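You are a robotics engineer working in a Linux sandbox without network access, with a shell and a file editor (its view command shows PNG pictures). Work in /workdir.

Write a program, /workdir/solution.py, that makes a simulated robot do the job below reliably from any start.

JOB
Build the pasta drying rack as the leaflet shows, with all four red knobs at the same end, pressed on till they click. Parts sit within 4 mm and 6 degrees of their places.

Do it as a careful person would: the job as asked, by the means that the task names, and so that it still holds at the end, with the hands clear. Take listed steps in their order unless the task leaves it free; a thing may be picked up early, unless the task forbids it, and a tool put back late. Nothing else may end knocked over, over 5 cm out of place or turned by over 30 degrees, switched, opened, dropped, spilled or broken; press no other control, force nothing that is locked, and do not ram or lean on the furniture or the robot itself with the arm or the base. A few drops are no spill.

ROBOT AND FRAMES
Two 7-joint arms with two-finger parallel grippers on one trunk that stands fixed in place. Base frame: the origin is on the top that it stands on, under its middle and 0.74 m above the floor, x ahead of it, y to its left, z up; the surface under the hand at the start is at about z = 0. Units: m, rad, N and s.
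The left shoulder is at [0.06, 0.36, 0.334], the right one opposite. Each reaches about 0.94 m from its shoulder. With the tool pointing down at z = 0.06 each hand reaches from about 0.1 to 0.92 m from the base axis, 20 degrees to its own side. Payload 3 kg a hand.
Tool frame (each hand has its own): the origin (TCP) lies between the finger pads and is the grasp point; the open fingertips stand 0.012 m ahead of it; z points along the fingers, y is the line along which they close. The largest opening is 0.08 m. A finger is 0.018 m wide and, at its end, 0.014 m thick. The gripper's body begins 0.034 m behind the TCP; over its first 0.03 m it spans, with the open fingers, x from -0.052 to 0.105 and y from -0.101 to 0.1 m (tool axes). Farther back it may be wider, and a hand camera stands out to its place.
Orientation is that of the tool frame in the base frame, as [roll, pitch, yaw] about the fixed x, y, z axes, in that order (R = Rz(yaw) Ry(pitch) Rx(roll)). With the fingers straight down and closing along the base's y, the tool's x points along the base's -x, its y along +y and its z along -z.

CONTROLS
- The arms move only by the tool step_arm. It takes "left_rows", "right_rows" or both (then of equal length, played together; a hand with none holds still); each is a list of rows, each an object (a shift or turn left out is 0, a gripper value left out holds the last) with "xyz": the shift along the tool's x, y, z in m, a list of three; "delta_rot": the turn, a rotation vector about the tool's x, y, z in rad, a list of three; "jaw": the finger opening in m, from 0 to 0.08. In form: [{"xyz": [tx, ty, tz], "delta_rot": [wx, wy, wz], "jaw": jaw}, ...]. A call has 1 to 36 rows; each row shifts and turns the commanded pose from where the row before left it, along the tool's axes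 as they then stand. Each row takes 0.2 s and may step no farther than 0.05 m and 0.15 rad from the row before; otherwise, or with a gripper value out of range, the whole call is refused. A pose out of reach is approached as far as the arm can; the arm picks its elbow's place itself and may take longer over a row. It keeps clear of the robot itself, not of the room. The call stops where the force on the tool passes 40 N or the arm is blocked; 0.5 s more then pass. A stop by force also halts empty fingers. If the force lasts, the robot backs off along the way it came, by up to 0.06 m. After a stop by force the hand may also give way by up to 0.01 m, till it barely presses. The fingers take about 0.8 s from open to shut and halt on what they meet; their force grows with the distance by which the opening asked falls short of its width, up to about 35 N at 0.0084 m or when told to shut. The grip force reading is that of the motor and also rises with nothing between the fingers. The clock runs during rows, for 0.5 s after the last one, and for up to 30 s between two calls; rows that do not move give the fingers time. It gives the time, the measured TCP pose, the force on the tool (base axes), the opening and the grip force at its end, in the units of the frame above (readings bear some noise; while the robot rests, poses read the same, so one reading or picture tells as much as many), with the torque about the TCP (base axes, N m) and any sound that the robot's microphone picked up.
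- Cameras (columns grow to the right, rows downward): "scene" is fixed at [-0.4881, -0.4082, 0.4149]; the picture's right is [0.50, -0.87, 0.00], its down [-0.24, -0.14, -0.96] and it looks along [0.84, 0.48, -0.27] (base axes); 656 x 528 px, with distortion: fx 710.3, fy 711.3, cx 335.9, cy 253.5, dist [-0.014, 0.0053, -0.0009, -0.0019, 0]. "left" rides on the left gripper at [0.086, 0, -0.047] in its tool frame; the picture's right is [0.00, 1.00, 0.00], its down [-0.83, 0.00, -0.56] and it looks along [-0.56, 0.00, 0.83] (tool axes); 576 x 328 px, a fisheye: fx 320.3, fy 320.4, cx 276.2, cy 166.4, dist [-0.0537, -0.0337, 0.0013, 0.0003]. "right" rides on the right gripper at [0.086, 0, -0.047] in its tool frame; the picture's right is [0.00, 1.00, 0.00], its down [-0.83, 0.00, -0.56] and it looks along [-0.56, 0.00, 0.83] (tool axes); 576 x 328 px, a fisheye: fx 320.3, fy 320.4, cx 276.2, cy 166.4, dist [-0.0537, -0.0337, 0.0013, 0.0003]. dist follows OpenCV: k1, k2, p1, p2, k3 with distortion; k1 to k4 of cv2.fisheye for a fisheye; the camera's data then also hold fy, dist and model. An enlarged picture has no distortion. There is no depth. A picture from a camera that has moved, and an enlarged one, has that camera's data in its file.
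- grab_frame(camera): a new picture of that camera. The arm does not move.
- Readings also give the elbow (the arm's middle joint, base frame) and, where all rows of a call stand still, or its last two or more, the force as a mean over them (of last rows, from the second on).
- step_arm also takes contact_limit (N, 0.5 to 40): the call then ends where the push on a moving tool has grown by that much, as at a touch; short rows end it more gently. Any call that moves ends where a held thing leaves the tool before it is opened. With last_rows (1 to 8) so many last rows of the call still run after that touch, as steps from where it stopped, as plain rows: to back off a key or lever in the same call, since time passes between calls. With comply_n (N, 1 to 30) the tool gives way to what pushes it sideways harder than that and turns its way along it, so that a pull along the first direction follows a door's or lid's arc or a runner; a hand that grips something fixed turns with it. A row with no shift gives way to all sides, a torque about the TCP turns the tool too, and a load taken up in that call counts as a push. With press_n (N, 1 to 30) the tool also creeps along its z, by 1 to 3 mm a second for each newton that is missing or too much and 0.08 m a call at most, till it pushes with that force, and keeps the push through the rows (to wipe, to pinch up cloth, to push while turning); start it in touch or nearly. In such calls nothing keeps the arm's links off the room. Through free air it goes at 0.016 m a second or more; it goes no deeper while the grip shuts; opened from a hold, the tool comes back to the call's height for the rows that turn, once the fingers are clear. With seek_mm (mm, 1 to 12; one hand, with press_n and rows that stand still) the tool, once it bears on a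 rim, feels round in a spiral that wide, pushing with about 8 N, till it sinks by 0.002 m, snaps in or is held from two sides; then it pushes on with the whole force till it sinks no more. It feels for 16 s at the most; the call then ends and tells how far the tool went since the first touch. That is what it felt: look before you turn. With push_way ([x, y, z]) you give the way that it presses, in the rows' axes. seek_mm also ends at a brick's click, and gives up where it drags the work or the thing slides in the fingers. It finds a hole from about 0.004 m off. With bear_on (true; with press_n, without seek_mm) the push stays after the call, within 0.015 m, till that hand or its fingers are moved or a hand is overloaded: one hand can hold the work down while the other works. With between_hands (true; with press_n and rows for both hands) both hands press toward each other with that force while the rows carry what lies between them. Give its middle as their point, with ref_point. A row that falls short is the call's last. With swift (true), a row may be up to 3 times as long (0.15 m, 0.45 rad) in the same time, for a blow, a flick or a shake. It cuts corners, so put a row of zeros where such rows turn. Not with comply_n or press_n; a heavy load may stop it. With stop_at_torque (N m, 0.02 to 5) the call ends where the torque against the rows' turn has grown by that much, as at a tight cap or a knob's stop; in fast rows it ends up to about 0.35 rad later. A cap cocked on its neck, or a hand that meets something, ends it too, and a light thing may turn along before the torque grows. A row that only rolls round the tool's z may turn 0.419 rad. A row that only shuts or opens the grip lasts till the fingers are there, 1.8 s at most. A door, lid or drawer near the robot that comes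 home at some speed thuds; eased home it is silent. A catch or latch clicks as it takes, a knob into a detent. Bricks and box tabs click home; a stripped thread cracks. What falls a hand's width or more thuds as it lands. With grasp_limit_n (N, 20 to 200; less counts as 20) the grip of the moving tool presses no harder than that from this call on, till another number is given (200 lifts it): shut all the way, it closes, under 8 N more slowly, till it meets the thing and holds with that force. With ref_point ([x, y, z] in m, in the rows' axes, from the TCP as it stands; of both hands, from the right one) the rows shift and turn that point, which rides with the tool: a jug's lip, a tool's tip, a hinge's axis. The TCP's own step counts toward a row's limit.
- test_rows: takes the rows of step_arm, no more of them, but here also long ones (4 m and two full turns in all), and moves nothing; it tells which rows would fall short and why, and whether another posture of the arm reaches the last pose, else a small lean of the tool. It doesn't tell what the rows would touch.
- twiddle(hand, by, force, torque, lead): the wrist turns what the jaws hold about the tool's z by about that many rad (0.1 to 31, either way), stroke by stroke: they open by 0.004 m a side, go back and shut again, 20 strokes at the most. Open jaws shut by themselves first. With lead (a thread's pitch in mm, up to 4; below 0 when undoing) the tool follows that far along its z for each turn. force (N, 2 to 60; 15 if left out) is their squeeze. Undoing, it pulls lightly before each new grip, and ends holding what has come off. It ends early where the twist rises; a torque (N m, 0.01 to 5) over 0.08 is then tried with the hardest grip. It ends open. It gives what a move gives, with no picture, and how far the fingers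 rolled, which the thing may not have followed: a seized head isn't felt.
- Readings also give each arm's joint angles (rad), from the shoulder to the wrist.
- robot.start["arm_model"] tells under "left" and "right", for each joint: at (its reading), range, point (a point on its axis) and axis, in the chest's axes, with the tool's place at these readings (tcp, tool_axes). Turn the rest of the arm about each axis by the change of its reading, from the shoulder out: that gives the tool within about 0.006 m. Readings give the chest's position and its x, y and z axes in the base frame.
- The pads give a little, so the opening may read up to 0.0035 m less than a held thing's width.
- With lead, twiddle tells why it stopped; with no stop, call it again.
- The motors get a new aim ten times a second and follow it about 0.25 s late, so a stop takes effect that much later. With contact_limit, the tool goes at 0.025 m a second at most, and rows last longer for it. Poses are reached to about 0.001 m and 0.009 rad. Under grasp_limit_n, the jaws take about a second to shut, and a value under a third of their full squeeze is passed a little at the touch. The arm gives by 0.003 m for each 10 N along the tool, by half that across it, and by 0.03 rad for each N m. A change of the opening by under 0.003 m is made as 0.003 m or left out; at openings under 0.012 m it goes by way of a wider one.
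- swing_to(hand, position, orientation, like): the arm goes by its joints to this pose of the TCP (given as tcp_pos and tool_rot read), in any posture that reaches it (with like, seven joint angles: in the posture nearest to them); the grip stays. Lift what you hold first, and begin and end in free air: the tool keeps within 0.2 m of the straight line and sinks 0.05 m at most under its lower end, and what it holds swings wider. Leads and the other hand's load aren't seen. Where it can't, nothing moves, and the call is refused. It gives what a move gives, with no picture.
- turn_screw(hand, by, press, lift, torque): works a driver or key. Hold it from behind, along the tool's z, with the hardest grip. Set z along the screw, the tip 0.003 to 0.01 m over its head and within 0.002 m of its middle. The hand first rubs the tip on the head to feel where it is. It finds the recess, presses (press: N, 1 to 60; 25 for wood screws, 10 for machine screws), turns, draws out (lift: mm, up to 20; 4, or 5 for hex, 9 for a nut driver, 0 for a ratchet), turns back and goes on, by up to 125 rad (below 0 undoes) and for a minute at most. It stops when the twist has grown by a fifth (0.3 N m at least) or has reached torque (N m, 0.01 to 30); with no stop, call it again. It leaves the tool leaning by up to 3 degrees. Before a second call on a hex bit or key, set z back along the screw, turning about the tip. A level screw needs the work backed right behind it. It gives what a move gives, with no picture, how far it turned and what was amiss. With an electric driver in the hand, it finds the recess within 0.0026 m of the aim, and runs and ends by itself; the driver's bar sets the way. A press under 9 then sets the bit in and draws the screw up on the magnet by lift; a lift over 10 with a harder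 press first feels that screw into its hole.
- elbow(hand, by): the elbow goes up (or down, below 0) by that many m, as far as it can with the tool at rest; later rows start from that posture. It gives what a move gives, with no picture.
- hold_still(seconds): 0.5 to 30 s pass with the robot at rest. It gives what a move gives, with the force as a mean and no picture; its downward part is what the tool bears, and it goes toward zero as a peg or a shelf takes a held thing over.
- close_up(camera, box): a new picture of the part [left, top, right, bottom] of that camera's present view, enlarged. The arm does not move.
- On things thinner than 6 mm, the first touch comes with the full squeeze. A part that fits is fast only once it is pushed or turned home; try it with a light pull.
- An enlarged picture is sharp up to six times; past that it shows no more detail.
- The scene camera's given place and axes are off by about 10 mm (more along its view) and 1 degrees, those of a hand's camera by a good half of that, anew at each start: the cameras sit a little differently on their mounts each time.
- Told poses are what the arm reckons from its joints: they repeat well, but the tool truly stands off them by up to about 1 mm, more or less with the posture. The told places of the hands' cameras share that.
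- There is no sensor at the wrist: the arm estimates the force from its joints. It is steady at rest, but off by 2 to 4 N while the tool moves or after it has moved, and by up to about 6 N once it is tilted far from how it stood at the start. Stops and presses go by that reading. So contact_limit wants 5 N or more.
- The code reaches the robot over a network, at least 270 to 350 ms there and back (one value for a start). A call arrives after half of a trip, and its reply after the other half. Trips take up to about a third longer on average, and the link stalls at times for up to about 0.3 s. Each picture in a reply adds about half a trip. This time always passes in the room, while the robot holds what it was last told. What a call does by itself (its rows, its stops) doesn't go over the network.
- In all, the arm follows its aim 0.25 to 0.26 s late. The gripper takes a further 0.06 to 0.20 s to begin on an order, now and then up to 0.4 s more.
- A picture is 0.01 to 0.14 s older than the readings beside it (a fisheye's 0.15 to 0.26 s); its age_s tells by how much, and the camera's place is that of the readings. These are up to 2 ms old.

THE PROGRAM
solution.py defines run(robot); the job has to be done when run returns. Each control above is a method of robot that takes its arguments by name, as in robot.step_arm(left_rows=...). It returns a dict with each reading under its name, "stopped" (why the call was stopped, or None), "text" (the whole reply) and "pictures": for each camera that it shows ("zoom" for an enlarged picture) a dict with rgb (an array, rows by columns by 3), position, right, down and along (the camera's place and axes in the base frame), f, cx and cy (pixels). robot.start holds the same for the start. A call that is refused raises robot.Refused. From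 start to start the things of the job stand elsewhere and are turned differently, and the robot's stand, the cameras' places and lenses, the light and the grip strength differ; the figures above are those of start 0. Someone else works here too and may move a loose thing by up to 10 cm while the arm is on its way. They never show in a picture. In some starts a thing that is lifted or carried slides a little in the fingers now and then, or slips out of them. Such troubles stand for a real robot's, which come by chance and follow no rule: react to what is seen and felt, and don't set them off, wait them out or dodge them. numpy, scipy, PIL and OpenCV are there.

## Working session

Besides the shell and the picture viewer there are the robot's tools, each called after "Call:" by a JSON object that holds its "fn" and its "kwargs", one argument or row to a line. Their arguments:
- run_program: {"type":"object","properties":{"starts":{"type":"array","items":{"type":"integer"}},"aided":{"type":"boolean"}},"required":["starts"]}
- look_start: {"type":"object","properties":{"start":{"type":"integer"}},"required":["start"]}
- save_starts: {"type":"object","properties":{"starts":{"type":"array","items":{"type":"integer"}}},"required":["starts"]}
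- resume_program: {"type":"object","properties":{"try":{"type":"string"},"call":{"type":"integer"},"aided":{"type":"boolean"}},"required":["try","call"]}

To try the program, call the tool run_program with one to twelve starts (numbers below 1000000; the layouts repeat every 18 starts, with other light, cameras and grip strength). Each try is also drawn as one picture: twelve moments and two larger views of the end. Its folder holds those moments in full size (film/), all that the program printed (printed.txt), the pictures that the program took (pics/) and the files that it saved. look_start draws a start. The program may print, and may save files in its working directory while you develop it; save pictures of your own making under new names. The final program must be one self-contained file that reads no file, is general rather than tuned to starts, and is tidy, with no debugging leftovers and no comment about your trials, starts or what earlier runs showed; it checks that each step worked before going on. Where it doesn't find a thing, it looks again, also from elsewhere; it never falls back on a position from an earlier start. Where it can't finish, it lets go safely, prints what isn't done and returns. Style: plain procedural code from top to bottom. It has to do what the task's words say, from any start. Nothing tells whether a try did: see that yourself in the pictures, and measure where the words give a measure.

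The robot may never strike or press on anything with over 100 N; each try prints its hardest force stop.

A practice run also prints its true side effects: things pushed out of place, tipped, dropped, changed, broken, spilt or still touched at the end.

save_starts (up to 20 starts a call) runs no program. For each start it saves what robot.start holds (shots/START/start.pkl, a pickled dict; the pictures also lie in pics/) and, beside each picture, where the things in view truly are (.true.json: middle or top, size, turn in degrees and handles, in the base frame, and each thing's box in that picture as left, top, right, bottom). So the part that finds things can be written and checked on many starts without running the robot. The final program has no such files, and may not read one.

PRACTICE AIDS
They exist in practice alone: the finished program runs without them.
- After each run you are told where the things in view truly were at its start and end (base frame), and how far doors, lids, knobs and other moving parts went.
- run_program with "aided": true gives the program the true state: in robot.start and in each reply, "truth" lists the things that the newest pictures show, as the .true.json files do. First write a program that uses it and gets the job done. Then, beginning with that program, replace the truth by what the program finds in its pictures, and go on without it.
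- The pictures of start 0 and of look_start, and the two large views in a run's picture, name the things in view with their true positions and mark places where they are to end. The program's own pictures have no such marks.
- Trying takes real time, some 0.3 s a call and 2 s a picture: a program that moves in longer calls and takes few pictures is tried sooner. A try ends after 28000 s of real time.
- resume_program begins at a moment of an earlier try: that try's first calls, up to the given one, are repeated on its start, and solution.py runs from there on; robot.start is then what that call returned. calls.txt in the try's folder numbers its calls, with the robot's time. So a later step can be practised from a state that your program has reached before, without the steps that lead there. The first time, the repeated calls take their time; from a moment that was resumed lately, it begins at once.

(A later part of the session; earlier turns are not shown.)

```bash
cd /workdir && cat src/c_vision.py src/d_find.py
```

```text
# ---------------------------------------------------------------- pictures

def told_pose(picture):
    axes = np.c_[picture['right'], picture['down'], picture['along']]
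    return frame(picture['position'], Rotation.from_matrix(axes).as_matrix())


def exact_tool(hand, picture=None):
    """The tool's pose by way of its camera's told place, which bears less noise than the readings."""
    told = told_pose(picture or call('grab_frame', camera=hand)['pictures'][hand])
    mounts = S.mounts[hand]
    mounts[tuple(np.round(joints(hand), 1))] = inv(tool(hand)) @ told
    mean = np.mean(list(mounts.values()), axis=0)
    return told @ inv(frame(mean[:3, 3], Rotation.from_matrix(mean[:3, :3]).as_matrix()))


def snap(hand, point, half):
    """An undistorted close-up from this hand that reaches half to either side of the point."""
    lens = S.lens[hand]
    height, width = lens['rgb'].shape[:2]
    seen = apply(inv(tool(hand) @ S.eye[hand]), point)
    ends = (seen[:2] + [(-half, 0), (half, 0)]) / max(seen[2], 0.02)
    matrix = np.array([[lens['f'], 0, lens['cx']], [0, lens['fy'], lens['cy']], [0, 0, 1]])
    ends = cv2.fisheye.distortPoints(ends[None], matrix, np.array(lens['dist'], float))[0]
    left, row = int(np.clip(ends[0, 0], 0, width - 40)), int(np.clip(ends[:, 1].mean(), 8, height - 8))
    box = [left, row - 8, int(np.clip(ends[1, 0], left + 40, width)), row + 8]
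    picture = call('close_up', camera=hand, box=box)['pictures']['zoom']
    pose = exact_tool(hand, picture)
    return SimpleNamespace(rgb=picture['rgb'].astype(np.float32), f=picture['f'], hand=hand, tool=pose,
                           centre=np.array([picture['cx'], picture['cy']]) - 0.5, pose=pose @ S.eye[hand],
                           opening=opening(hand), hands=[hand_blocks(h) for h in HANDS])


def viewpoint(hand, point, heading, elevation, distance):
    """The tool pose whose camera sees the point from that far, toward heading, from that elevation."""
    sight = np.interp(elevation, (30, 90), (42, 20))  # angle of the line of sight off the fingers
    pose = downward((0, 0, 0), heading, elevation - 90 + sight)
    ray = (turn('z', heading) @ turn('y', elevation))[:3, 0]
    pose[:3, 3] = point - distance * ray - apply(pose, S.eye[hand][:3, 3])
    return pose


def look(hand, point, half, stations):
    """A close-up from the first of the stations (heading, elevation, distance) that the hand gets to."""
    for station in stations:
        pose = viewpoint(hand, np.array(point), *station)
        if reachable(hand, [pose], opening(hand), S.held[hand], margin=0.015) and travel(hand, pose):
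            return snap(hand, point, half)
    raise Setback(f'the {hand} hand found no place to look from')


def look_down(hand, point, half, distance):
    bearing = np.degrees(np.arctan2(*(np.array(point) - S.arm[hand].points[0])[1::-1]))
    stations = [(bearing / 2 + h, e, distance + d) for d in (0, 0.08, 0.16, 0.24) for e in (90, 100, 75)
                for h in (0, 50, -50)]
    return look(hand, point, half, stations)


def project(picture, points):
    """Pixels of points given in the camera's frame."""
    return points[..., :2] / np.maximum(points[..., 2:], 1e-3) * picture.f + picture.centre


# ---------------------------------------------------------------- fitting models to edges

WIDE = (0.006, 0.004, 0.002, 0.001)  # how far edges are sought in each round of a fit from a rough guess


def outline(picture, edges, seen):
    """The samples that face the camera, for a model posed at seen in the camera's frame."""
    toward = unit(inv(seen)[:3, 3] - edges[:, :3])
    points = edges[:, :3] + edges[:, 12:] * unit(np.cross(edges[:, 3:6], toward))
    ahead = apply(seen, points)
    pixels = project(picture, ahead)
    tangents = unit(project(picture, apply(seen, points + 1e-4 * edges[:, 3:6])) - pixels)
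    facing = np.maximum((edges[:, 6:9] * toward).sum(1), (edges[:, 9:12] * toward).sum(1)) >= 0
    inside = ((pixels > 4) & (pixels < np.array(picture.rgb.shape[1::-1]) - 5)).all(1)
    keep = facing & inside & (ahead[:, 2] > 0.02)
    return points[keep], pixels[keep], tangents[keep], ahead[keep, 2]


def scan(picture, edges, seen, reach):
    """Colour steps within reach (m) across the model's edges: their offsets (px) and strengths."""
    points, pixels, tangents, depth = outline(picture, edges, seen)
    if len(points) < 8:
        return None
    span = max(2., reach * picture.f / np.median(depth))
    normals, offsets = tangents[:, ::-1] * (-1, 1), np.arange(-span - 3, span + 3, 0.5)
    across = pixels[:, None] + offsets[:, None] * normals[:, None]
    strips = np.array([cv2.remap(picture.rgb, (across + a * tangents[:, None]).astype(np.float32), None,
                                 cv2.INTER_CUBIC, borderMode=cv2.BORDER_REPLICATE) for a in range(-2, 3)])
    slope = 2 * norm(gaussian_filter1d(strips.mean(0), 1.6, axis=1, order=1), axis=2)
    skew = norm(gaussian_filter1d(strips[3:].sum(0) - strips[:2].sum(0), 1.6, axis=1), axis=2) / 6
    before, here, after = slope[:, :-2], slope[:, 1:-1], slope[:, 2:]
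    peak = (here > before) & (here >= after) & (here > np.maximum(2.5, 2 * skew[:, 1:-1]))
    offsets = offsets[1:-1] + peak * 0.25 * (before - after) / np.minimum(before - 2 * here + after, -1e-6)
    return SimpleNamespace(picture=picture, points=points, pixels=pixels, normals=normals, span=span,
                           offsets=offsets, strength=peak * here / (here + 8),
                           near=np.maximum(1.2, 0.0004 * picture.f / depth))


def fit(views, spread, reaches):
    """Fits parameters, expected within spread of zero, to views (picture, edges, parameters -> seen).

    Gives the parameters and the share of the model that lies on edges, in which rare directions count more.
    """
    values, spread = np.zeros(len(spread)), np.maximum(spread, 1e-7)
    for reach in reaches:
        scans = [(scan(picture, edges, place(values), reach), place) for picture, edges, place in views]
        scans = [(s, place) for s, place in scans if s]
        if not scans:
            return values, 0.

        def offsets(trial):
            return [((project(s.picture, apply(place(trial), s.points)) - s.pixels) * s.normals).sum(1)
                    for s, place in scans]

        for narrow in (0.7, 0.5, 0.35, 0.25):
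            now, misses, weights = offsets(values), [], []
            for at, (s, _) in zip(now, scans):
                score = s.strength * np.exp(-0.5 * ((s.offsets - at[:, None]) / max(0.7, s.span * narrow)) ** 2)
                best = np.arange(len(at)), score.argmax(1)
                misses.append(s.offsets[best] - at)
                weights.append(score[best])
            now, misses, weights = map(np.concatenate, (now, misses, weights))
            slopes = np.array([np.concatenate(offsets(values + e)) - now for e in 1e-6 * np.eye(len(values))]) / 1e-6
            weighted = 0.1 * slopes * weights
            values = values + np.linalg.solve(weighted @ slopes.T + np.diag(spread ** -2),
                                              weighted @ misses - values / spread ** 2)
    on_edge = (abs(misses) < np.concatenate([s.near for s, _ in scans])) & (weights > 0)
    rarity = np.concatenate([1 / (abs(s.normals @ s.normals.T) > 0.8).sum(1) for s, _ in scans])
    return values, (on_edge.mean() + on_edge @ rarity / max(rarity.sum(), 2 * len(scans))) / 2


def in_sight(eye, points, hands, apart=()):
    """Which of the points no hand or known thing hides from a camera at eye."""
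    things = [t for t in S.things if t.shape.hides and not any(t is a for a in apart)]
    into, half = placed_blocks(hands + [(t.shape.blocks, t.pose) for t in things])
    eye = in_blocks(into, eye[None, :3, 3])
    rays = in_blocks(into, points) - eye + 1e-9
    a, b = (half - 0.0005 - eye) / rays, (0.0005 - half - eye) / rays
    enter, leave = np.minimum(a, b).max(2), np.maximum(a, b).min(2)
    return ~((enter < leave) & (enter * norm(rays, axis=2) > 0.03) & (enter < 1)).any(0)


def locate(pictures, shape, guess, spread, reaches=(0.004, 0.002, 0.001), apart=(), pointing=0.):
    """Refines a part's pose within spread (three shifts in m, three turns in rad, in its own axes).

    With pointing (rad), the pictures' own poses are corrected too, so that they agree on the part.
    """
    def eye(i, values):
        return pictures[i].pose @ frame(axes=rotation([*values[6 + 2 * i:8 + 2 * i], 0]))

    itself = note(shape, guess)
    views = [(p, shape.edges[in_sight(p.pose, apply(guess, shape.edges[:, :3]), p.hands, apart)],
              lambda values, i=i: inv(eye(i, values)) @ guess @ twist(values)) for i, p in enumerate(pictures)]
    forget(itself)
    values, share = fit(views, np.r_[spread, [pointing] * 2 * len(pictures)], reaches)
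    for i, picture in enumerate(pictures):
        picture.pose = eye(i, values)
    return guess @ twist(values), share


# ---------------------------------------------------------------- calibrating the hand cameras

def calibrate_on_fingers(hand):
    """Finds how the camera truly sits on the hand from its view of the fingers at three openings."""
    pictures = []
    for width in (0.012, 0.04, OPEN):
        set_jaw(hand, width)
        pictures.append(snap(hand, apply(tool(hand), (0, 0, -0.005)), 0.035 + width / 2))
    ticks = np.arange(-0.016, 0.0161, 0.0008)
    trials = np.array(list(product(ticks, ticks, ticks[::3])), np.float32)
    score = 0
    for picture in pictures:
        points, _, tangents, _ = outline(picture, finger_edges(picture.opening)[::3], inv(S.eye[hand]))
        smooth = cv2.GaussianBlur(picture.rgb, (0, 0), 0.005 * picture.f)
        dx, dy = (cv2.Sobel(smooth, -1, *order) for order in ((1, 0), (0, 1)))
        for point, tangent in zip(apply(inv(S.eye[hand]), points), tangents):
            u, v = np.clip(np.rint(project(picture, point - trials)).astype(int), 0, len(smooth) - 1).T
            across = norm(dx[v, u] * tangent[1] - dy[v, u] * tangent[0], axis=1)
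            along = norm(dx[v, u] * tangent[0] + dy[v, u] * tangent[1], axis=1)
            score = score + across / (across + 3 * along + 30)
    rough = S.eye[hand] @ frame(trials[score.argmax()])
    views = [(p, finger_edges(p.opening), lambda six: inv(twist(six) @ rough)) for p in pictures]
    six, share = fit(views, [0.005] * 3 + [0.02] * 3, (0.0015, 0.0008, 0.0004))
    if share > 0.7:
        S.eye[hand] = twist(six) @ rough
    return share > 0.7



def calibrate_on_base(hand):
    """Finds the camera's tilt, which the fingers show poorly, from three views of the base."""
    middle, mount = S.base.pose[:3, 3], S.eye[hand]
    pictures = [look(hand, middle, 0.15, [(heading * h, elevation, d) for d in (0.28, 0.36, 0.44) for h in (1, 0.6)])
                for heading, elevation in ((-80 * SIDE[hand], 55), (0, 90), (80 * SIDE[hand], 80))]
    views = [(p, BASE.edges[in_sight(p.pose, apply(S.base.pose, BASE.edges[:, :3]), p.hands)],
              lambda values, p=p: inv(p.tool @ twist(values) @ mount) @ S.base.pose @ twist(values[6:]))
             for p in pictures]
    spread = (0.0002, 0.0002, 0.0002, 0.002, 0.008, 0.002, 0.004, 0.004, 0.001, 0.001, 0.001, 0.03)
    values, share = fit(views, spread, WIDE)
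    require(share > 0.6, 'the base is not where it was put')
    S.eye[hand], S.base.pose = twist(values) @ mount, S.base.pose @ twist(values[6:])
    return values[:6], values[6:], share

# ---------------------------------------------------------------- finding things

# How things may rest: length, width and height of the rectangle that shows from above, and the
# poses that the thing can have under it.
EITHER_WAY = (frame(), turn('z', 180))
RESTS = {
    'base': [(0.25, 0.12, BASE_TOP, [frame()])],
    'upright': [(0.17, 0.012, 0.178, [shift(z=-0.018) @ turn('z', 90)])],
    'tray': [(0.13, 0.05, 0.026, [shift(z=-TRAY_HEIGHT)])],
    'rod': [(SHAFT, 0.01, 0.027, [way @ shift(-SHAFT / 2) for way in EITHER_WAY])],
    'leaflet': [(0.42, 0, 0, EITHER_WAY)]}
REDNESS = {'base': (0.17, 0.7), 'upright': (0.15, 0.7), 'tray': (-0.3, 0.28), 'rod': (0.15, 0.6),
           'knob': (0.75, 4), 'leaflet': (0.07, 0.35)}
LEAST_SCORE = {'base': 0.85, 'upright': 0.8, 'tray': 0.8, 'rod': 0.55, 'knob': 0.5, 'leaflet': 0.6}
COUNT = {'leaflet': 1, 'base': 1, 'upright': 2, 'tray': 1, 'rod': 4, 'knob': 4}
OVERVIEWS = {'left': ((0.38, 0.42), (0.36, 0.22)), 'right': ((0.36, -0.27), (0.31, -0.03))}


def redness(picture):
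    """How much redder than the table each pixel is; a hand's first overview gives the table's colour."""
    rgb = cv2.GaussianBlur(picture.rgb, (0, 0), 1) + 4
    ratio = np.log(rgb[..., 0] / rgb[..., 1])
    return ratio - S.table.setdefault(picture.hand, np.percentile(ratio, 30))


def on_plane(picture, pixels, height):
    """Where the lines of sight through these pixels meet the level plane at that height."""
    rays = np.c_[(np.reshape(pixels, (-1, 2)) - picture.centre) / picture.f, np.ones(np.size(pixels) // 2)]
    rays, eye = rays @ picture.pose[:3, :3].T, picture.pose[:3, 3]
    return eye + rays * (height - eye[2]) / np.minimum(rays[:, 2:], -1e-3)


def rectangles(picture, length, width, height, cell=0.0016):
    """Scores and level poses of the rectangles of that size, at that height, whose sides show best."""
    middle = on_plane(picture, picture.centre, height)[0]
    size = int(np.clip(1.25 * norm(middle - picture.pose[:3, 3]) * len(picture.rgb) / picture.f / cell, 50, 600))
    lens = np.array([[picture.f, 0, picture.centre[0]], [0, picture.f, picture.centre[1]], [0, 0, 1]])
    grid = cell * np.array([[1, 0, -size / 2], [0, 1, -size / 2], [0, 0, 0], [0, 0, 1 / cell]])
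    rgb = cv2.GaussianBlur(picture.rgb, (0, 0), 0.5 * len(picture.rgb) / size)

    def sides(across, along, run, apart):
        edge = cv2.dilate(across / (across + 2 * along + 25), np.ones((3, 1)))
        edge = cv2.blur(edge, (int(run / cell) | 1, 1), borderType=cv2.BORDER_CONSTANT)
        edge = np.pad(edge, ((round(apart / cell / 2),) * 2, (0, 0)))
        return np.sqrt(abs(edge[-size:] * edge[:size]))

    peaks = []
    for yaw in np.arange(0, 180, 1.25):
        plane = level(middle, yaw) @ grid
        top = cv2.warpPerspective(rgb, lens @ (inv(picture.pose) @ plane)[:3], (size, size),
                                  flags=cv2.INTER_LINEAR | cv2.WARP_INVERSE_MAP, borderValue=[np.nan] * 3)
        dx, dy = (np.nan_to_num(np.sqrt(cv2.Sobel(top, -1, *order) ** 2 @ np.ones(3, np.float32)))
                  for order in ((1, 0), (0, 1)))
        score = cv2.blur(sides(dy, dx, length, width) * (1 + sides(dx.T, dy.T, width, length).T), (3, 3))
        rows, columns = np.nonzero((score == cv2.dilate(score, np.ones((7, 21)))) & (score > 0.35))
        peaks += [(score[r, c], yaw, (plane @ (c, r, 1))[:3]) for r, c in zip(rows, columns)]
    found = []
    for score, yaw, place in sorted(peaks, key=lambda peak: -peak[0]):
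        if len(found) < 14 and all(norm(apply(inv(pose), place) * (0.4, 1, 0)) > 0.006 for _, pose in found):
            found.append((score, level(place, yaw)))
    return found


def red_spots(picture, height):
    """Places of knob-sized red spots that are no part of a larger pattern."""
    scale = picture.f / norm(on_plane(picture, picture.centre, height)[0] - picture.pose[:3, 3])

    def blobs(mask, bridge):
        mask = cv2.morphologyEx(mask.astype(np.uint8), cv2.MORPH_CLOSE, np.ones((int(bridge * scale) | 1,) * 2))
        _, labels, stats, middles = cv2.connectedComponentsWithStats(mask)
        return labels, stats[:, cv2.CC_STAT_AREA] / (2 * KNOB_RADIUS * scale) ** 2, middles

    red = redness(picture) > REDNESS['knob'][0]
    labels, areas, _ = blobs(red, 0.024)
    _, areas, middles = blobs(red & (areas[labels] < 5), 0.005)
    inside = np.minimum(middles, len(red) - middles).min(1) > 0.035 * scale
    return on_plane(picture, middles[inside & (areas > 0.45) & (areas < 2.2)], height)


def guesses(picture, shape):
    """Scores and rough poses at which the picture may show a thing of this shape."""
    if shape is KNOB:
        return [(1, level(place, yaw)) for place in red_spots(picture, 0.021) for yaw in range(0, 360, 30)]
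    if shape is LEAFLET:
        silhouette = 1000 * np.clip(redness(picture), 0.03, 0.09).astype(np.float32)
        picture = SimpleNamespace(**{**vars(picture), 'rgb': np.dstack([silhouette] * 3)})
    return [(score, top @ lie) for *rectangle, lies in RESTS[shape.name]
            for score, top in rectangles(picture, *rectangle) for lie in lies]


def in_own_axes(pose, spread):
    """A spread given in the base frame's axes, as locate() takes it."""
    return np.sqrt(np.reshape(spread, (2, 3)) ** 2 @ pose[:3, :3] ** 2).ravel()


def looks_like(picture, shape, pose):
    """Whether most of a thing at this pose would be in sight, and its colour shows there."""
    points = apply(pose, shape.core)
    pixels = np.rint(project(picture, apply(inv(picture.pose), points))).astype(int)
    seen = ((pixels >= 0) & (pixels < len(picture.rgb))).all(1) & in_sight(picture.pose, points, picture.hands)
    low, high = REDNESS[shape.name]
    return seen.mean() > 0.6 and low < np.median(redness(picture)[pixels[seen, 1], pixels[seen, 0]]) < high


def vacant(shape, pose):
    """Whether there is room on the table for a thing at this pose."""
    into, half = placed_blocks([(thing.shape.blocks, thing.pose) for thing in S.things])
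    depth = (half - abs(in_blocks(into, apply(pose, shape.core)))).min(2).max(0, initial=-1)
    return np.mean(depth > -0.002) < 0.2 and depth.max() < 0.007 and 0.05 < pose[0, 3] < S.wall


def detect(pictures, shape):
    """Notes and gives the missing things of this shape, as far as the pictures show them."""
    fits = []
    for picture in pictures:
        for score, guess in guesses(picture, shape):
            if vacant(shape, guess) and looks_like(picture, shape, guess):
                spread = in_own_axes(guess, (0.004, 0.004, 0.002, 0.005, 0.005, 0.2))
                pose, share = locate([picture], shape, guess, spread, WIDE)
                fits.append((score * share, pose))
    return [note(shape, pose) for score, pose in sorted(fits, key=lambda item: -item[0])
            if score > LEAST_SCORE[shape.name] and missing(shape) and vacant(shape, pose)]


def missing(shape):
    return sum(thing.shape is shape for thing in S.things) < COUNT[shape.name]


def loose(shape):
    return [thing for thing in S.things if thing.shape is shape and not thing.fitted]


def overviews(dx, dy):
    pictures = []
    for hand in HANDS:
        park(OTHER[hand])
        pictures += [look_down(hand, (x + dx, y + dy, 0), 0.39, 0.55) for x, y in OVERVIEWS[hand]]
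    return pictures


def survey(*shapes):
    """Finds the loose things of these shapes afresh; looks from other places too while some are missing."""
    stale = sum(map(loose, shapes), [])
    for offset in ((0, 0), (0.06, 0.09), (0.03, -0.12)):
        pictures = overviews(*offset)
        for thing in stale:
            forget(thing)
        for shape in shapes:
            detect(pictures, shape)
        if not any(map(missing, shapes)):
            return


def examine(hand, thing):
    """Looks closely at a loose thing from two sides; gives it as it stands now, or None if it is gone."""
    shape, middle = thing.shape, apply(thing.pose, thing.shape.middle)
    half, distance = shape.radius + 0.04, shape.radius + 0.2
    above = look_down(hand, middle, half, distance)
    forget(thing)
    found = detect([above], shape)
    if not found:
        return None
    thing = min(found, key=lambda other: norm(apply(other.pose, shape.middle) - middle))
    across = (yaw_of(thing.pose) + 90 * (shape is not ROD)) % 180 - 90
    stations = [(across + side + h, e, distance + d) for e in (55, 70) for h in (0, 25, -25, 50, -50)
                for d in (0, 0.1) for side in (0, 180)]
    aslant = look(hand, apply(thing.pose, shape.middle), half, stations)
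    spread = in_own_axes(thing.pose, (0.003, 0.003, 0.005, 0.02, 0.02, 0.1))
    spread[3] *= shape.name not in ('rod', 'knob')
    thing.pose, share = locate([above, aslant], shape, thing.pose, spread, (0.008, 0.004, 0.002, 0.001),
                               [thing], 0.002)
    return thing if share > 0.5 else forget(thing)
```

```bash
cd /workdir && cat src/e_handle.py src/f_base.py src/g_upright.py src/y_begin.py
```

```text
# ---------------------------------------------------------------- handling parts

HOVER = 0.05
PLAY = {'base': (0.003, 0.003, 0.001, 0.002, 0.002, 0.02), 'upright': (0.003, 0.003, 0.0015, 0.01, 0.02, 0.02),
        'tray': (0.003, 0.002, 0.002, 0.02, 0.02, 0.02), 'rod': (0.004, 0.001, 0.001, 0, 0.005, 0.005),
        'knob': (0.003, 0.001, 0.001, 0, 0.02, 0.02)}  # how far a fitted part may have moved since it was seen


def next_loose(hand, shape):
    """The nearest loose part of this shape, looked at closely."""
    park(OTHER[hand])
    for _ in range(COUNT[shape.name] + 3):
        if not loose(shape):
            survey(shape)
        require(loose(shape), f'no {shape.name} is to be seen')
        thing = examine(hand, min(loose(shape), key=lambda other: other.pose[:2, 3] @ ORDER[shape.name]))
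        if thing:
            return thing
    raise Setback(f'no {shape.name} is where it seemed to be')


ORDER = {'base': (0, 0), 'upright': (0, -1), 'tray': (0, 0), 'rod': (1, 0), 'knob': (-1, -0.7)}


def close_on(hand, thing, grasp, width, jaw):
    """Goes over a thing, makes sure that it is still there, goes down and shuts the fingers on it."""
    set_jaw(hand, jaw)
    require(travel(hand, shift(z=HOVER) @ thing.pose @ grasp), f'the way to the {thing.shape.name} is blocked')
    picture = snap(hand, (thing.pose @ grasp)[:3, 3], min(0.11, thing.shape.radius + 0.02))
    spread = in_own_axes(thing.pose, (0.002, 0.002, 0.0005, 0.003, 0.003, 0.02))
    pose, share = locate([picture], thing.shape, thing.pose, spread, apart=[thing])
    require(share > 0.45, f'the {thing.shape.name} has been moved')
    thing.pose = pose
    arrived = (move(hand, shift(z=0.025) @ pose @ grasp)
               and move(hand, pose @ grasp, step=0.004, contact_limit=10))
    require(arrived, f'the fingers met something over the {thing.shape.name}')
    require(abs(set_jaw(hand, 0) - width) < 0.004, f'the fingers missed the {thing.shape.name}')


def let_go(hand, jaw, away):
    set_jaw(hand, jaw)
    S.held[hand] = None
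    slide(hand, away, step=0.012)


def held_pose(hand):
    return tool(hand) @ S.held[hand].pose


def check_grip(hand):
    require(opening(hand) > S.held[hand].width - 0.004, f'the {S.held[hand].shape.name} slipped out of the fingers')


def choose_grasp(hand, thing, grasps, turns, stops):
    """The first of the grasps (pose on the part, width, jaw) with which the hand can take the part and
    bring it to the stops, and the first of the part's symmetric turns that allows it."""
    for grasp, width, jaw in grasps:
        at = thing.pose @ grasp
        if reachable(hand, [at, shift(z=HOVER) @ at], jaw, apart=[thing], margin=0.001):
            for spin in turns:
                if reachable(hand, [stop @ inv(spin) @ grasp for stop in stops], jaw, margin=0.001):
                    return grasp, width, jaw, spin
    return None


def pick(hand, thing, choice):
    require(choice, f'the {thing.shape.name} lies where it cannot be taken')
    grasp, width, jaw, spin = choice
    close_on(hand, thing, grasp, width, jaw)
    in_hand = inv(tool(hand)) @ thing.pose
    centred = shift(y=-(in_hand @ grasp)[1, 3]) @ in_hand @ spin
    S.held[hand] = SimpleNamespace(shape=thing.shape, pose=centred, width=width, jaw=jaw)
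    forget(thing)
    lifted = slide(hand, (0, 0, HOVER), step=0.008)
    check_grip(hand)
    require(lifted, f'the {thing.shape.name} is stuck')


def carry(hand, place):
    arrived = travel(hand, place @ inv(S.held[hand].pose))
    check_grip(hand)
    require(arrived, f'the {S.held[hand].shape.name} could not be carried over')


def stereo(hand, spots, half, axis):
    """Two close-ups, from this hand's side and from well apart about the axis, that show all the spots."""
    middle, stations, pictures = np.mean(spots, axis=0), [], []
    for turned, elevation in product(range(-60, 61, 15), (25, 40, 55, 70)):
        poses = (viewpoint(hand, middle, turned - 90 * SIDE[hand], elevation, far) for far in (0.25, 0.32, 0.4))
        stations += islice((pose for pose in poses
                            if in_sight(pose @ S.eye[hand], np.array(spots), [hand_blocks(OTHER[hand])]).all()
                            and reachable(hand, [pose], opening(hand), margin=0.02)), 1)

    def merit(pair):
        rays = [middle - (pose @ S.eye[hand])[:3, 3] for pose in pair]
        return min(0.75, abs(np.cross(*unit(rays)) @ axis)) - 0.5 * norm(rays) - 0.03 * norm(gap(tool(hand), pair[0]))

    while len(pictures) < 2:
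        pairs = list(product(stations, [picture.tool for picture in pictures] or stations))
        require(pairs, f'the {hand} hand found no place to watch from')
        best = max(pairs, key=merit)[0]
        stations = [pose for pose in stations if pose is not best]
        if travel(hand, best):
            pictures.append(snap(hand, middle, half))
    return pictures


def refit(pictures, thing, spread, pointing=0.):
    pose, share = locate(pictures, thing.shape, thing.pose, spread, WIDE, [thing], pointing)
    require(share > 0.5, f'the {thing.shape.name} is not where it was')
    thing.pose = pose


def refit_held(pictures, hand):
    """Finds how the part sits in the fingers now; it may have slid and turned between them."""
    check_grip(hand)
    held, fits = S.held[hand], []
    spread = in_own_axes(held.pose, (0.003, 0.0015, 0.003, 0.01, 0.05, 0.01))
    for angle in sorted(range(-21, 22, 3), key=abs):
        fits.append(locate(pictures, held.shape, tool(hand) @ turn('y', angle) @ held.pose, spread, WIDE))
        if fits[-1][1] > 0.7:
            break
    pose, share = max(fits, key=lambda item: item[1])
    require(share > 0.45, f'the {held.shape.name} is not to be made out in the fingers')
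    held.pose = inv(tool(hand)) @ pose


def sight(hand, host, spots, half, axis):
    """Has the other hand look from two sides at the held part and at the thing that it is to go into."""
    pictures = stereo(OTHER[hand], spots, half, axis)
    refit(pictures, host, PLAY[host.shape.name], 0.002)
    refit_held(pictures, hand)


def sits(pose, place, within=0.003):
    """Whether a part is at its place, apart from a turn about its own x."""
    return norm(gap(pose, place)[:3]) < within and abs(pose[:3, 0] @ place[:3, 0]) > np.cos(np.radians(4))


def steer(hand, places, point):
    """Takes the held part through the places in short moves, each of which brings its point back on course."""
    arrived = move(hand, places[0] @ inv(S.held[hand].pose), step=0.005, spin=0.05)
    for place in places[1:]:
        arrived = arrived and slide(hand, apply(place, point) - apply(held_pose(hand), point),
                                    step=0.003, contact_limit=10)
    check_grip(hand)
    return arrived


# ---------------------------------------------------------------- step 1: the base

RIB_WIDTH, RIB_GRIP = 0.064, 0.0133


def clutter(picture, base):
    """Points (x, y) on the outlines of all that stands round the base."""
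    covered = cv2.morphologyEx((redness(picture) > 0.17).astype(np.uint8), cv2.MORPH_OPEN, np.ones((5, 5)))
    own = project(picture, apply(inv(picture.pose) @ base.pose, BASE.skin * (1.05, 1.1, 1)))
    cv2.fillConvexPoly(covered, cv2.convexHull(own.astype(np.int32)), 0)
    points = [on_plane(picture, np.argwhere(covered > cv2.erode(covered, None))[::3, ::-1], 0.01)]
    points += [apply(thing.pose, thing.shape.edges[::3, :3]) for thing in S.things if thing is not base]
    points += [circle(0, 0.085, 1, count=60)[:, [1, 2, 0]] + S.arm[hand].points[0] * (1, 1, 0) for hand in HANDS]
    points = np.vstack(points + [circle(0, 0.05, 1)[:, [1, 2, 0]]])
    return points[points[:, 2] < 0.06, :2]


def crowding(obstacles, places):
    """For the base at each of the places (x, y, yaw): near 0 if it stands well clear, over 1 if it touches."""
    local = (obstacles @ (1, 1j) - (places[:, :2] @ (1, 1j))[:, None]) * np.exp(-1j * np.radians(places[:, 2:]))
    return np.exp(-np.maximum(abs(local.real) - 0.125, abs(local.imag) - 0.06).min(1) / 0.005)


def base_ways(obstacles, pose):
    """Ways, the best first, on which the base can slide and turn to lie crosswise between the hands."""
    wish = (min([0.37] + [leaflet.pose[0, 3] - 0.095 for leaflet in loose(LEAFLET)]), 0.06)
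    goals = np.array(list(product(np.arange(0.29, 0.42, 0.005), np.arange(-0.05, 0.25, 0.005), [-90])))
    goal = goals[np.argmin(crowding(obstacles, goals) + abs(goals[:, :2] - wish) @ (1, 0.05))]
    start, ways = np.r_[pose[:2, 3], yaw_of(pose) % 180 - 180], []
    for x, y, yaw in product(np.arange(0.16, 0.42, 0.02), np.arange(-0.04, 0.24, 0.02), (-90, 90, -270)):
        stops = np.array([start, (x, y, start[2]), (x, y, yaw), (*goal[:2], yaw)])
        ways.append(np.vstack([np.linspace(a, b, 2 + int(norm((b - a) * (100, 100, 0.25))))
                               for a, b in zip(stops, stops[1:])]))
    return sorted(ways, key=lambda way: crowding(obstacles, way).sum() + 0.003 * len(way))


def set_base():
    """Slides the base, pinched by its ribs, to where the rods can run from the left hand to the right."""
    hand = 'right'
    S.base = next_loose(hand, BASE)
    picture = look_down(hand, (0.3, 0.09, 0), 0.39, 0.55)
    ways = base_ways(clutter(picture, S.base), S.base.pose)
    for way, heading in product(ways[:30], (180, 0)):
        poses = [downward((x, y, BASE_TOP + RIB_GRIP), yaw + heading) for x, y, yaw in way]
        if reachable(hand, poses[::3], OPEN, apart=[S.base], margin=0.01):
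            break
    else:
        raise Setback('there is no room to turn the base')
    grasp = inv(S.base.pose) @ poses[0]
    close_on(hand, S.base, grasp, RIB_WIDTH, OPEN)
    grasp = inv(S.base.pose) @ tool(hand)
    arrived = move(hand, *[shift(z=0.0045) @ pose for pose in poses], poses[-1], step=0.012, spin=0.08)
    S.base.pose = tool(hand) @ inv(grasp)
    S.base.pose = level((*S.base.pose[:2, 3], BASE_TOP), yaw_of(S.base.pose) % 180 - 180)
    let_go(hand, OPEN, (0, 0, 0.06))
    require(arrived, 'the base did not follow the hand')
    for hand in ('right', 'left'):
        park(OTHER[hand])
        calibrate_on_base(hand)
    S.base.fitted = True


# ---------------------------------------------------------------- step 2: the uprights

FOOT = (0, 0, -POST)


def upright_place(x, rise=0.):
    return S.base.pose @ shift(x, 0, POST - SLOT_DEPTH + rise)


def fit_upright(x):
    hand = 'right'
    if not S.held[hand]:
        thing = next_loose(hand, UPRIGHT)
        ahead = -90 * np.sign(thing.pose[1, 0])
        grasps = [(downward((0, 0, 0.004), ahead, tilt), 0.012, 0.034) for tilt in (0, 10, 20, 30)]
        pick(hand, thing, choose_grasp(hand, thing, grasps, EITHER_WAY, [upright_place(x, 0.05), upright_place(x)]))
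    carry(hand, upright_place(x, SLOT_DEPTH + 0.025))
    sight(hand, S.base, [apply(S.base.pose, (x, 0, z)) for z in (0.003, 0.06)], 0.13, (0, 0, 1))
    steer(hand, [upright_place(x, SLOT_DEPTH + rise) for rise in (0.014, 0.008, 0.003, -0.006)], FOOT)
    slide(hand, (0, 0, upright_place(x)[2, 3] - held_pose(hand)[2, 3] - 0.001), step=0.003, contact_limit=12)
    P('foot', _fmt(apply(inv(S.base.pose) @ held_pose(hand), FOOT)), force(hand))
    require(held_pose(hand)[2, 3] < upright_place(x, 0.003)[2, 3], 'the upright did not go into its slot')
    upright = note(UPRIGHT, upright_place(x))
    let_go(hand, 0.034, (0, 0, HOVER))
    refit([snap('left', apply(upright.pose, UPRIGHT.middle), 0.15)], upright, PLAY['upright'])
    P('upright in base', _fmt(inv(S.base.pose) @ upright.pose))
    upright.fitted, S.uprights[x] = True, upright


# ---------------------------------------------------------------- step 3: the tray

def tray_place(rise=0.):
    return S.base.pose @ shift(z=rise)


def fit_tray():
    hand = 'right'
    if not S.held[hand]:
        thing = next_loose(hand, TRAY)
        grasps = [(way @ downward((0.0265, 0, 0.019), 0), 0.05, 0.07) for way in EITHER_WAY]
        pick(hand, thing, choose_grasp(hand, thing, grasps, EITHER_WAY, [tray_place(0.17), tray_place()]))
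    carry(hand, tray_place(0.17))
    refit_held([snap(hand, held_pose(hand)[:3, 3], 0.08)], hand)
    require(move(hand, tray_place(0.02) @ inv(S.held[hand].pose), contact_limit=10), 'the tray met something')
    sight(hand, S.base, [apply(S.base.pose, (x, 0, 0.02)) for x in (-0.055, 0)], 0.13, (0, 0, 1))
    steer(hand, [tray_place(rise) for rise in (0.014, 0.008, 0.0005)], (0, 0, 0))
    P('tray', _fmt(inv(S.base.pose) @ held_pose(hand)), force(hand))
    tray = note(TRAY, held_pose(hand))
    let_go(hand, 0.07, (0, 0, 0.18))
    pictures = [look_down(hand, tray.pose[:3, 3], 0.14, 0.3)]
    refit(pictures, S.base, PLAY['base'])
    refit(pictures, tray, PLAY['tray'])
    P('tray in base', _fmt(inv(S.base.pose) @ tray.pose))
    tray.fitted = True


# ---------------------------------------------------------------- step 4: the rods

TIP = (SHAFT, 0, 0)


def rod_place(y, back=0.):
    """A rod's pose in the holes at y of both uprights, drawn back by that much."""
    start, end = (apply(S.uprights[x].pose, (-0.006, y, 0)) for x in (-SLOT_X, SLOT_X))
    along = unit(end - start)
    side = unit(np.cross((0, 0, 1), along))
    return frame(start - back * along, np.c_[along, side, np.cross(along, side)])


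def fit_rod(y):
    hand = 'left'
    if not S.held[hand]:
        thing = next_loose(hand, ROD)
        grasps = [(downward((-0.014, 0, 0.001), 180, tilt, roll), 0.0186, 0.03)
                  for tilt in (45, 30, 55) for roll in (0, 10, -10, 20, -20, 30, -30)]
        turns = [turn('x', roll) for roll in sorted(range(-50, 51, 10), key=abs)]
        stops = [rod_place(y, back) for back in (SHAFT + 0.03, 0.15, 0.08, 0.004)]
        pick(hand, thing, choose_grasp(hand, thing, grasps, turns, stops))
    carry(hand, rod_place(y, SHAFT + 0.025))
    for x, touch in ((-SLOT_X, SHAFT), (SLOT_X, SHAFT - 2 * SLOT_X)):
        upright = S.uprights[x]
        if x > 0:
            steer(hand, [rod_place(y, touch + d) for d in (0.16, 0.025)], (0, 0, 0))
        spots = [apply(upright.pose, (d, y, 0)) for d in (-0.045, 0.007)]
        sight(hand, upright, spots, 0.11, upright.pose[:3, 0])
        steer(hand, [rod_place(y, touch + d) for d in (0.015, 0.008, 0.003, -0.008)], TIP)
        P('tip', _fmt(apply(inv(upright.pose) @ held_pose(hand), TIP)), force(hand))
        before = upright.pose
        refit([snap('right', spots[1], 0.11)], upright, PLAY['upright'])
        require(sits(upright.pose, before, 0.004), 'the rod met the upright beside its hole')
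    steer(hand, [rod_place(y, d) for d in (0.012, 0.001)], (0, 0, 0))
    S.rods[y] = note(ROD, rod_place(y, 0.001), True)
    let_go(hand, 0.03, -0.04 * tool(hand)[:3, 2])
    pictures = [snap('right', apply(S.rods[y].pose, (0.14, 0, 0)), 0.13)]
    refit(pictures, upright, PLAY['upright'])
    refit(pictures, S.rods[y], PLAY['rod'])
    P('tip', _fmt(apply(inv(upright.pose) @ S.rods[y].pose, TIP)))


# ---------------------------------------------------------------- step 5: the knobs

SPAN = 2 * SLOT_X + 0.012
MOUTH = (-KNOB_HALF, 0, 0)


def knob_place(y, back=0.):
    return frame(apply(S.uprights[SLOT_X].pose, (0.006, y, -0.0004)), rod_place(y)[:3, :3]) @ shift(KNOB_HALF + back)


def fit_knob(y):
    hand = 'right'
    if not S.held[hand]:
        thing = next_loose(hand, KNOB)
        grasps = [(downward((0, 0, 0), heading, tilt, roll) @ shift(z=-0.007 - abs(tilt) / 9000), 0.022, 0.034)
                  for tilt in (0, -15, 15, -30) for roll in (0, 10, -10) for heading in (180,)]
        turns = [turn('x', roll) for roll in sorted(range(-40, 41, 10), key=abs)]
        pick(hand, thing, choose_grasp(hand, thing, grasps, turns, [knob_place(y, 0.06), knob_place(y, 0.003)]))
    carry(hand, knob_place(y, 0.06))
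    upright = S.uprights[SLOT_X]
    pictures = [snap(hand, knob_place(y)[:3, 3], 0.1)]
    refit(pictures, upright, PLAY['upright'])
    refit_held([snap(hand, held_pose(hand)[:3, 3], 0.025)], hand)
    set_jaw('left', 0)
    backs = [knob_place(y) @ downward((-KNOB_HALF - SPAN - HEAD - 0.015, 0, 0.001), 180, 45, roll)
             for roll in sorted(range(-50, 51, 10), key=abs)]
    along = knob_place(y)[:3, 0]
    back = next(b for b in backs if reachable('left', [frame(-0.02 * along) @ b], 0))
    require(travel('left', frame(-0.02 * along) @ back) and move('left', back, step=0.004), 'no backing')
    steer(hand, [knob_place(y, d) for d in (0.03, 0.022, 0.017, 0.013)], MOUTH)
    _FLIM[0] = 0
    start = tool('left')[:3, 3]
    for i in range(24):
        give = (start - tool('left')[:3, 3]) @ along
        ways = {'left': along * np.clip(give, 0, 0.002), 'right': -0.001 * along}
        call('step_arm', **{h + '_rows': [{'xyz': (ways[h] @ S.aim[h][:3, :3]).tolist()}] for h in HANDS})
        for h in HANDS:
            S.aim[h] = frame(ways[h]) @ S.aim[h]
        P('   knob', _fmt((inv(knob_place(y)) @ held_pose(hand))[:3, 3]), 'give %.1f' % (give * 1e3))
        if 'click' in S.read['text'] or force(hand) @ along > 32:
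            P(S.read['text'], list(S.read))
            break
    _FLIM[0] = 9
    snap(hand, held_pose(hand)[:3, 3], 0.05)
    snap('left', tool('left')[:3, 3], 0.05)
    call('step_arm', **{h + '_rows': rows_between(S.aim[h], tool(h), 1, 1) for h in HANDS})
    S.aim = {h: tool(h) for h in HANDS}
    knob = note(KNOB, knob_place(y), True)
    let_go(hand, 0.034, 0.04 * along)
    slide('left', -0.04 * along)
    park('left')
    pictures = [look_down(hand, knob.pose[:3, 3], 0.1, 0.2)]
    refit(pictures, upright, PLAY['upright'])
    refit(pictures, knob, PLAY['knob'])
    P('knob', _fmt(inv(upright.pose) @ knob.pose))

# ---------------------------------------------------------------- the job

def begin(robot):
    start = robot.start
    S.robot, S.read, S.lens = robot, dict(start), start['pictures']
    S.chest = frame(start['chest position'])
    S.things, S.wall = [], 0.7
    S.arm, S.aim, S.eye, S.held, S.mounts, S.table = {}, {}, {}, {}, {}, {}
    for hand in HANDS:
        arm = start['arm_model'][hand]
        low, high = np.array(arm['range']).T
        S.arm[hand] = SimpleNamespace(
            at=np.array(arm['at']), low=low + 0.04, high=high - 0.04, points=np.array(arm['point']),
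            axes=unit(np.array(arm['axis'])),
            tool=frame(arm['tcp'], Rotation.from_matrix(np.transpose(arm['tool_axes'])).as_matrix()))
        S.aim[hand], S.held[hand], S.mounts[hand] = tool(hand), None, {}
        S.eye[hand] = inv(tool(hand)) @ told_pose(S.lens[hand])
```

```bash
cd /workdir && cat dev/x5.py dev/x6.py dev/dbg.py dev/off.py dev/show.py
```

```text
def run(robot):
    begin(robot); S.uprights={}; S.rods={}
    for hand in HANDS: slide(hand,(0,0,max(0,0.4-tool(hand)[2,3])),step=0.04)
    for hand in HANDS: park(hand)
    for hand in HANDS:
        redness(look_down(hand,(*OVERVIEWS[hand][0],0),0.39,0.55))
        calibrate_on_fingers(hand)
    survey(LEAFLET,BASE,UPRIGHT,TRAY,ROD,KNOB)
    for t in S.things: P('   ',_fmt(t))
    S.wall=min([0.7]+[t.pose[0,3]+0.2 for t in loose(LEAFLET)])
    set_base()
    for x in (-SLOT_X,SLOT_X): fit_upright(x)
    fit_tray()
    for y in (HOLES[0],HOLES[3],HOLES[1],HOLES[2]): fit_rod(y)
    for y in HOLES[1:3]: fit_knob(y)

def run(robot):
    begin(robot); note(BASE,level((0.5,0,-0.2),0))
    for hand in HANDS: slide(hand,(0,0,max(0,0.4-tool(hand)[2,3])),step=0.04)
    for hand in HANDS: park(hand)
    h='right'
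    def show(tag):
        q=posture(h,tool(h)); e=forward(h,q)[1][3] if q is not None else np.zeros(3)
        P(tag,'%.1f'%S.read['time_s'],_fmt(tool(h)[:3,3]),np.round(joints(h),2).tolist(),'elbow',np.array(S.read[h+'_elbow'])*1e3,'dev',(np.array(S.read[h+'_elbow'])-e)*1e3)
    goals=[downward((.37,.2,.26),-80,10),rest_pose(h),downward((.39,-.14,.34),15,20),downward((.326,-.254,.315),90,-2),downward((.3,-.3,.25),0,20),downward((.37,.12,.25),0,20)]
    for goal in goals:
        end=posture(h,goal); way=route(h,goal,end)
        for part in np.array_split(np.arange(len(way)),3):
            move(h,*[way[i] for i in part],step=0.045,spin=0.145); show('  rows')
        swing(h,goal,end); show('swing')
    for goal in goals:
        swing(h,goal,posture(h,goal)); show('direct')


# ======== DEBUG
import pickle as _pk, time as _tm, functools as _ft, traceback as _tb
np.set_printoptions(precision=1,suppress=True,linewidth=200)
_LOG=[]; _OUT=[]
def P(*a): _OUT.append(' '.join(str(x) for x in a))
def _fmt(v):
    if isinstance(v,np.ndarray) and v.shape==(4,4): return 'T%s%s'%(np.round(v[:3,3]*1e3,1).tolist(),np.round(Rotation.from_matrix(v[:3,:3]).as_euler('xyz',degrees=True),1).tolist())
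    if isinstance(v,np.ndarray): return str(np.round(v*1e3,1).tolist()) if v.size<8 else 'arr'
    if isinstance(v,SimpleNamespace): return getattr(v,'name',None) or ('pic%d'%v.n if hasattr(v,'n') else (v.shape.name+_fmt(v.pose) if hasattr(v,'shape') else 'ns'))
    if isinstance(v,(list,tuple)): return '['+','.join(_fmt(x) for x in v[:6])+']'
    if isinstance(v,float): return '%.4g'%v
    return str(v)[:40]
_snap=snap
def snap(hand,point,half):
    p=_snap(hand,point,half); p.n=len(_LOG)
    _LOG.append(dict(vars(p),rgb=cv2.imencode('.png',p.rgb.astype(np.uint8))[1],things=[(t.shape.name,t.pose,t.fitted) for t in S.things],truth=S.read.get('truth'),fits=[],by=[f.name for f in _tb.extract_stack()[:-1] if f.name!='g'][-4:],eye=S.eye[hand],table=dict(S.table),call=_N[0],point=point,half=half))
    return p
_locate=locate
def locate(pictures,shape,guess,*a,**k):
    r=_locate(pictures,shape,guess,*a,**k)
    if 'detect' not in [f.name for f in _tb.extract_stack()]:
        for p in pictures: _LOG[p.n]['fits'].append((shape.name,inv(p.pose)@r[0],r[1],guess,a))
        P('     locate',shape.name,[p.n for p in pictures],_fmt(r[0]),'d',gap(frame(),inv(guess)@r[0])*1e3,'q %.2f'%r[1])
    return r
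_call=call; _N=[0]; _FLIM=[9]
def call(control,**k):
    _N[0]+=1
    try: r=_call(control,**k)
    except Exception as e: P('     REFUSED',control,e); raise
    x=[l for l in r['text'].split('\n') if not l.startswith(('time_s','left_','right_','chest','taken','every row','head pan','stops so far','hardest press')) and 'joints allow' not in l and 'times; it has' not in l]
    x=[l.replace(' (the readings are from after the stop)','').replace('; the commanded pose is now the measured one','') for l in x]
    hs=[h for h in HANDS if h+'_rows' in k or k.get('hand')==h]
    if x or any(norm(force(h))>_FLIM[0] for h in hs): P('     #%d %.1fs'%(_N[0],S.read['time_s']),control,str(x)[:260] if x else '',*['%s F%s M%s p%s w%.1f'%(h[0],force(h),np.round(S.read[h+'_moment'],2).tolist(),_fmt(tool(h)[:3,3]),1e3*opening(h)) for h in hs])
    return r
def _trace(name,always):
    f=globals().get(name)
    if f is None: return
    def g(*a,**k):
        if always==2: P('#%d %.1fs > %s'%(_N[0],S.read['time_s'],name),_fmt(a))
        r=f(*a,**k)
        if always or r is None or r is False or r is np.False_: P('  #%d %.1fs %s'%(_N[0],S.read['time_s'],name),_fmt(a[:1]+a[1:][-1:]) if always<1 else '','->',_fmt(r))
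        return r
    globals()[name]=g
for _n in 'move travel look swing'.split(): _trace(_n,0)
for _n in 'calibrate_on_fingers calibrate_on_base holding choose_grasp align check_fitted'.split(): _trace(_n,1)
for _n in 'set_base fit_upright fit_tray fit_rod fit_knob examine survey press_knob put_down stand_up final_check'.split(): _trace(_n,2)
_run=run
def run(robot):
    t=_tm.time(); c=_tm.process_time()
    try: _run(robot)
    except Setback as e: P('SETBACK',e,[f.name for f in _tb.extract_tb(e.__traceback__) if f.name!='g'][2:])
    except Exception: P(_tb.format_exc()[-900:])
    finally:
        P('real %.0f cpu %.0f pics %d'%(_tm.time()-t,_tm.process_time()-c,len(_LOG)))
        _pk.dump(_LOG,open('log.pkl','wb')); open('trace.txt','w').write('\n'.join(_OUT)+'\n')
# offline helpers: load src + logs
import pickle, sys, os, glob
import numpy as np, cv2
G={}
def load(parts=None):
    fs=sorted(glob.glob('/workdir/src/*.py'))
    src=''.join(open(f).read() for f in fs)
    exec(compile(src,'solution','exec'),G)
    return G
load(); globals().update(G)
np.set_printoptions(precision=3,suppress=True,linewidth=200)
def pics(run):
    L=pickle.load(open('/workdir/runs/%s/log.pkl'%run,'rb'))
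    out=[]
    for d in L:
        d=dict(d); d['rgb']=cv2.imdecode(d['rgb'],1).astype(np.float32); out.append(SimpleNamespace(**d))
    return out
def bgr(p): return np.ascontiguousarray(p.rgb.astype(np.uint8)[...,::-1])
def sheet(ims,cols,out='/workdir/tmp/m.png',labels=None):
    h=max(i.shape[0] for i in ims); w=max(i.shape[1] for i in ims); T=[]
    for n,i in enumerate(ims):
        if i.ndim==2: i=np.dstack([i]*3)
        t=np.zeros((h,w,3),np.uint8); t[:i.shape[0],:i.shape[1]]=i
        if labels: cv2.putText(t,str(labels[n]),(4,14),0,0.5,(0,255,255),1)
        T.append(t)
    while len(T)%cols: T.append(np.zeros_like(T[0]))
    cv2.imwrite(out,np.vstack([np.hstack(T[i:i+cols]) for i in range(0,len(T),cols)]))
SH={v.name:v for v in G.values() if isinstance(v,SimpleNamespace) and hasattr(v,'edges')}
def draw(p,fits,size=576,crop=None,edges=None):
    """fits: list of (shape, pose in camera frame)"""
    im=bgr(p); o=np.zeros(2); n=len(im)
    if crop:
        px=np.vstack([project(p,apply(s,sh.skin)) for sh,s in fits]); lo,hi=px.min(0),px.max(0)
        n=int(min(len(im),(hi-lo).max()*crop)); o=np.clip((lo+hi)/2-n/2,0,len(im)-n).astype(int)
        im=im[o[1]:o[1]+n,o[0]:o[0]+n]
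    k=size/n; im=cv2.resize(im,(size,size),interpolation=cv2.INTER_CUBIC if k>1 else cv2.INTER_AREA)
    for sh,seen in fits:
        it=note(sh,p.pose@seen); e=sh.edges[in_sight(p.pose,apply(it.pose,sh.edges[:,:3]),p.hands)]; forget(it)
        s=scan(p,e,seen,0.001)
        if s is None: continue
        ok=((s.strength>0)&(abs(s.offsets)<s.near[:,None])).any(1)
        for q,g in zip(s.pixels,ok):
            q=(q-o+.5)*k-.5
            cv2.circle(im,(int(round(q[0])),int(round(q[1]))),1,(0,255,0) if g else (255,0,255),-1)
    return im
def fake(start=2):
    st=pickle.load(open('/workdir/shots/%d/start.pkl'%start,'rb'))
    begin(SimpleNamespace(start=st))
def put(hand,pose,jaw=None):
    q=posture(hand,pose); assert q is not None
    S.read[hand+'_joint angles']=q; S.read[hand+'_tcp_pos']=pose[:3,3]; S.read[hand+'_tool_rot']=Rotation.from_matrix(pose[:3,:3]).as_euler('xyz'); S.aim[hand]=pose
    if jaw is not None: S.read[hand+'_gripper_width']=jaw
    return q
def T(p,r): return frame(np.array(p)*1e-3,Rotation.from_euler('xyz',r,degrees=True).as_matrix())
# usage: show.py run cols size pic [pic...]   (c suffix crops to the fitted things, r = raw)
import sys; sys.path.insert(0,'/workdir/dev')
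from off import *
cols,size=int(sys.argv[1]),int(sys.argv[2]); ims=[]; lab=[]
for a in sys.argv[3:]:
    if '_' in a: run=a; L=pics(run); continue
    p=L[int(a.rstrip('cr'))]
    last={}
    for f in p.fits: last[f[0]]=f
    F=[(SH[f[0]],f[1]) for f in last.values() if f[0] in SH]
    S.things=[]
    for n,pose,fit_ in p.things:
        if not any(sh.name==n and norm((p.pose@s-pose)[:3,3])<.02 for sh,s in F): note(SH[n],pose,fit_)
    ims.append(draw(p,[] if 'r' in a else F,size,1.3 if 'c' in a and F else None))
    lab.append('%s/%d %s %s'%(run.split('start')[1],p.n,p.by[-3],' '.join('%.2f'%f[2] for f in last.values())))
sheet(ims,cols,labels=lab)
```

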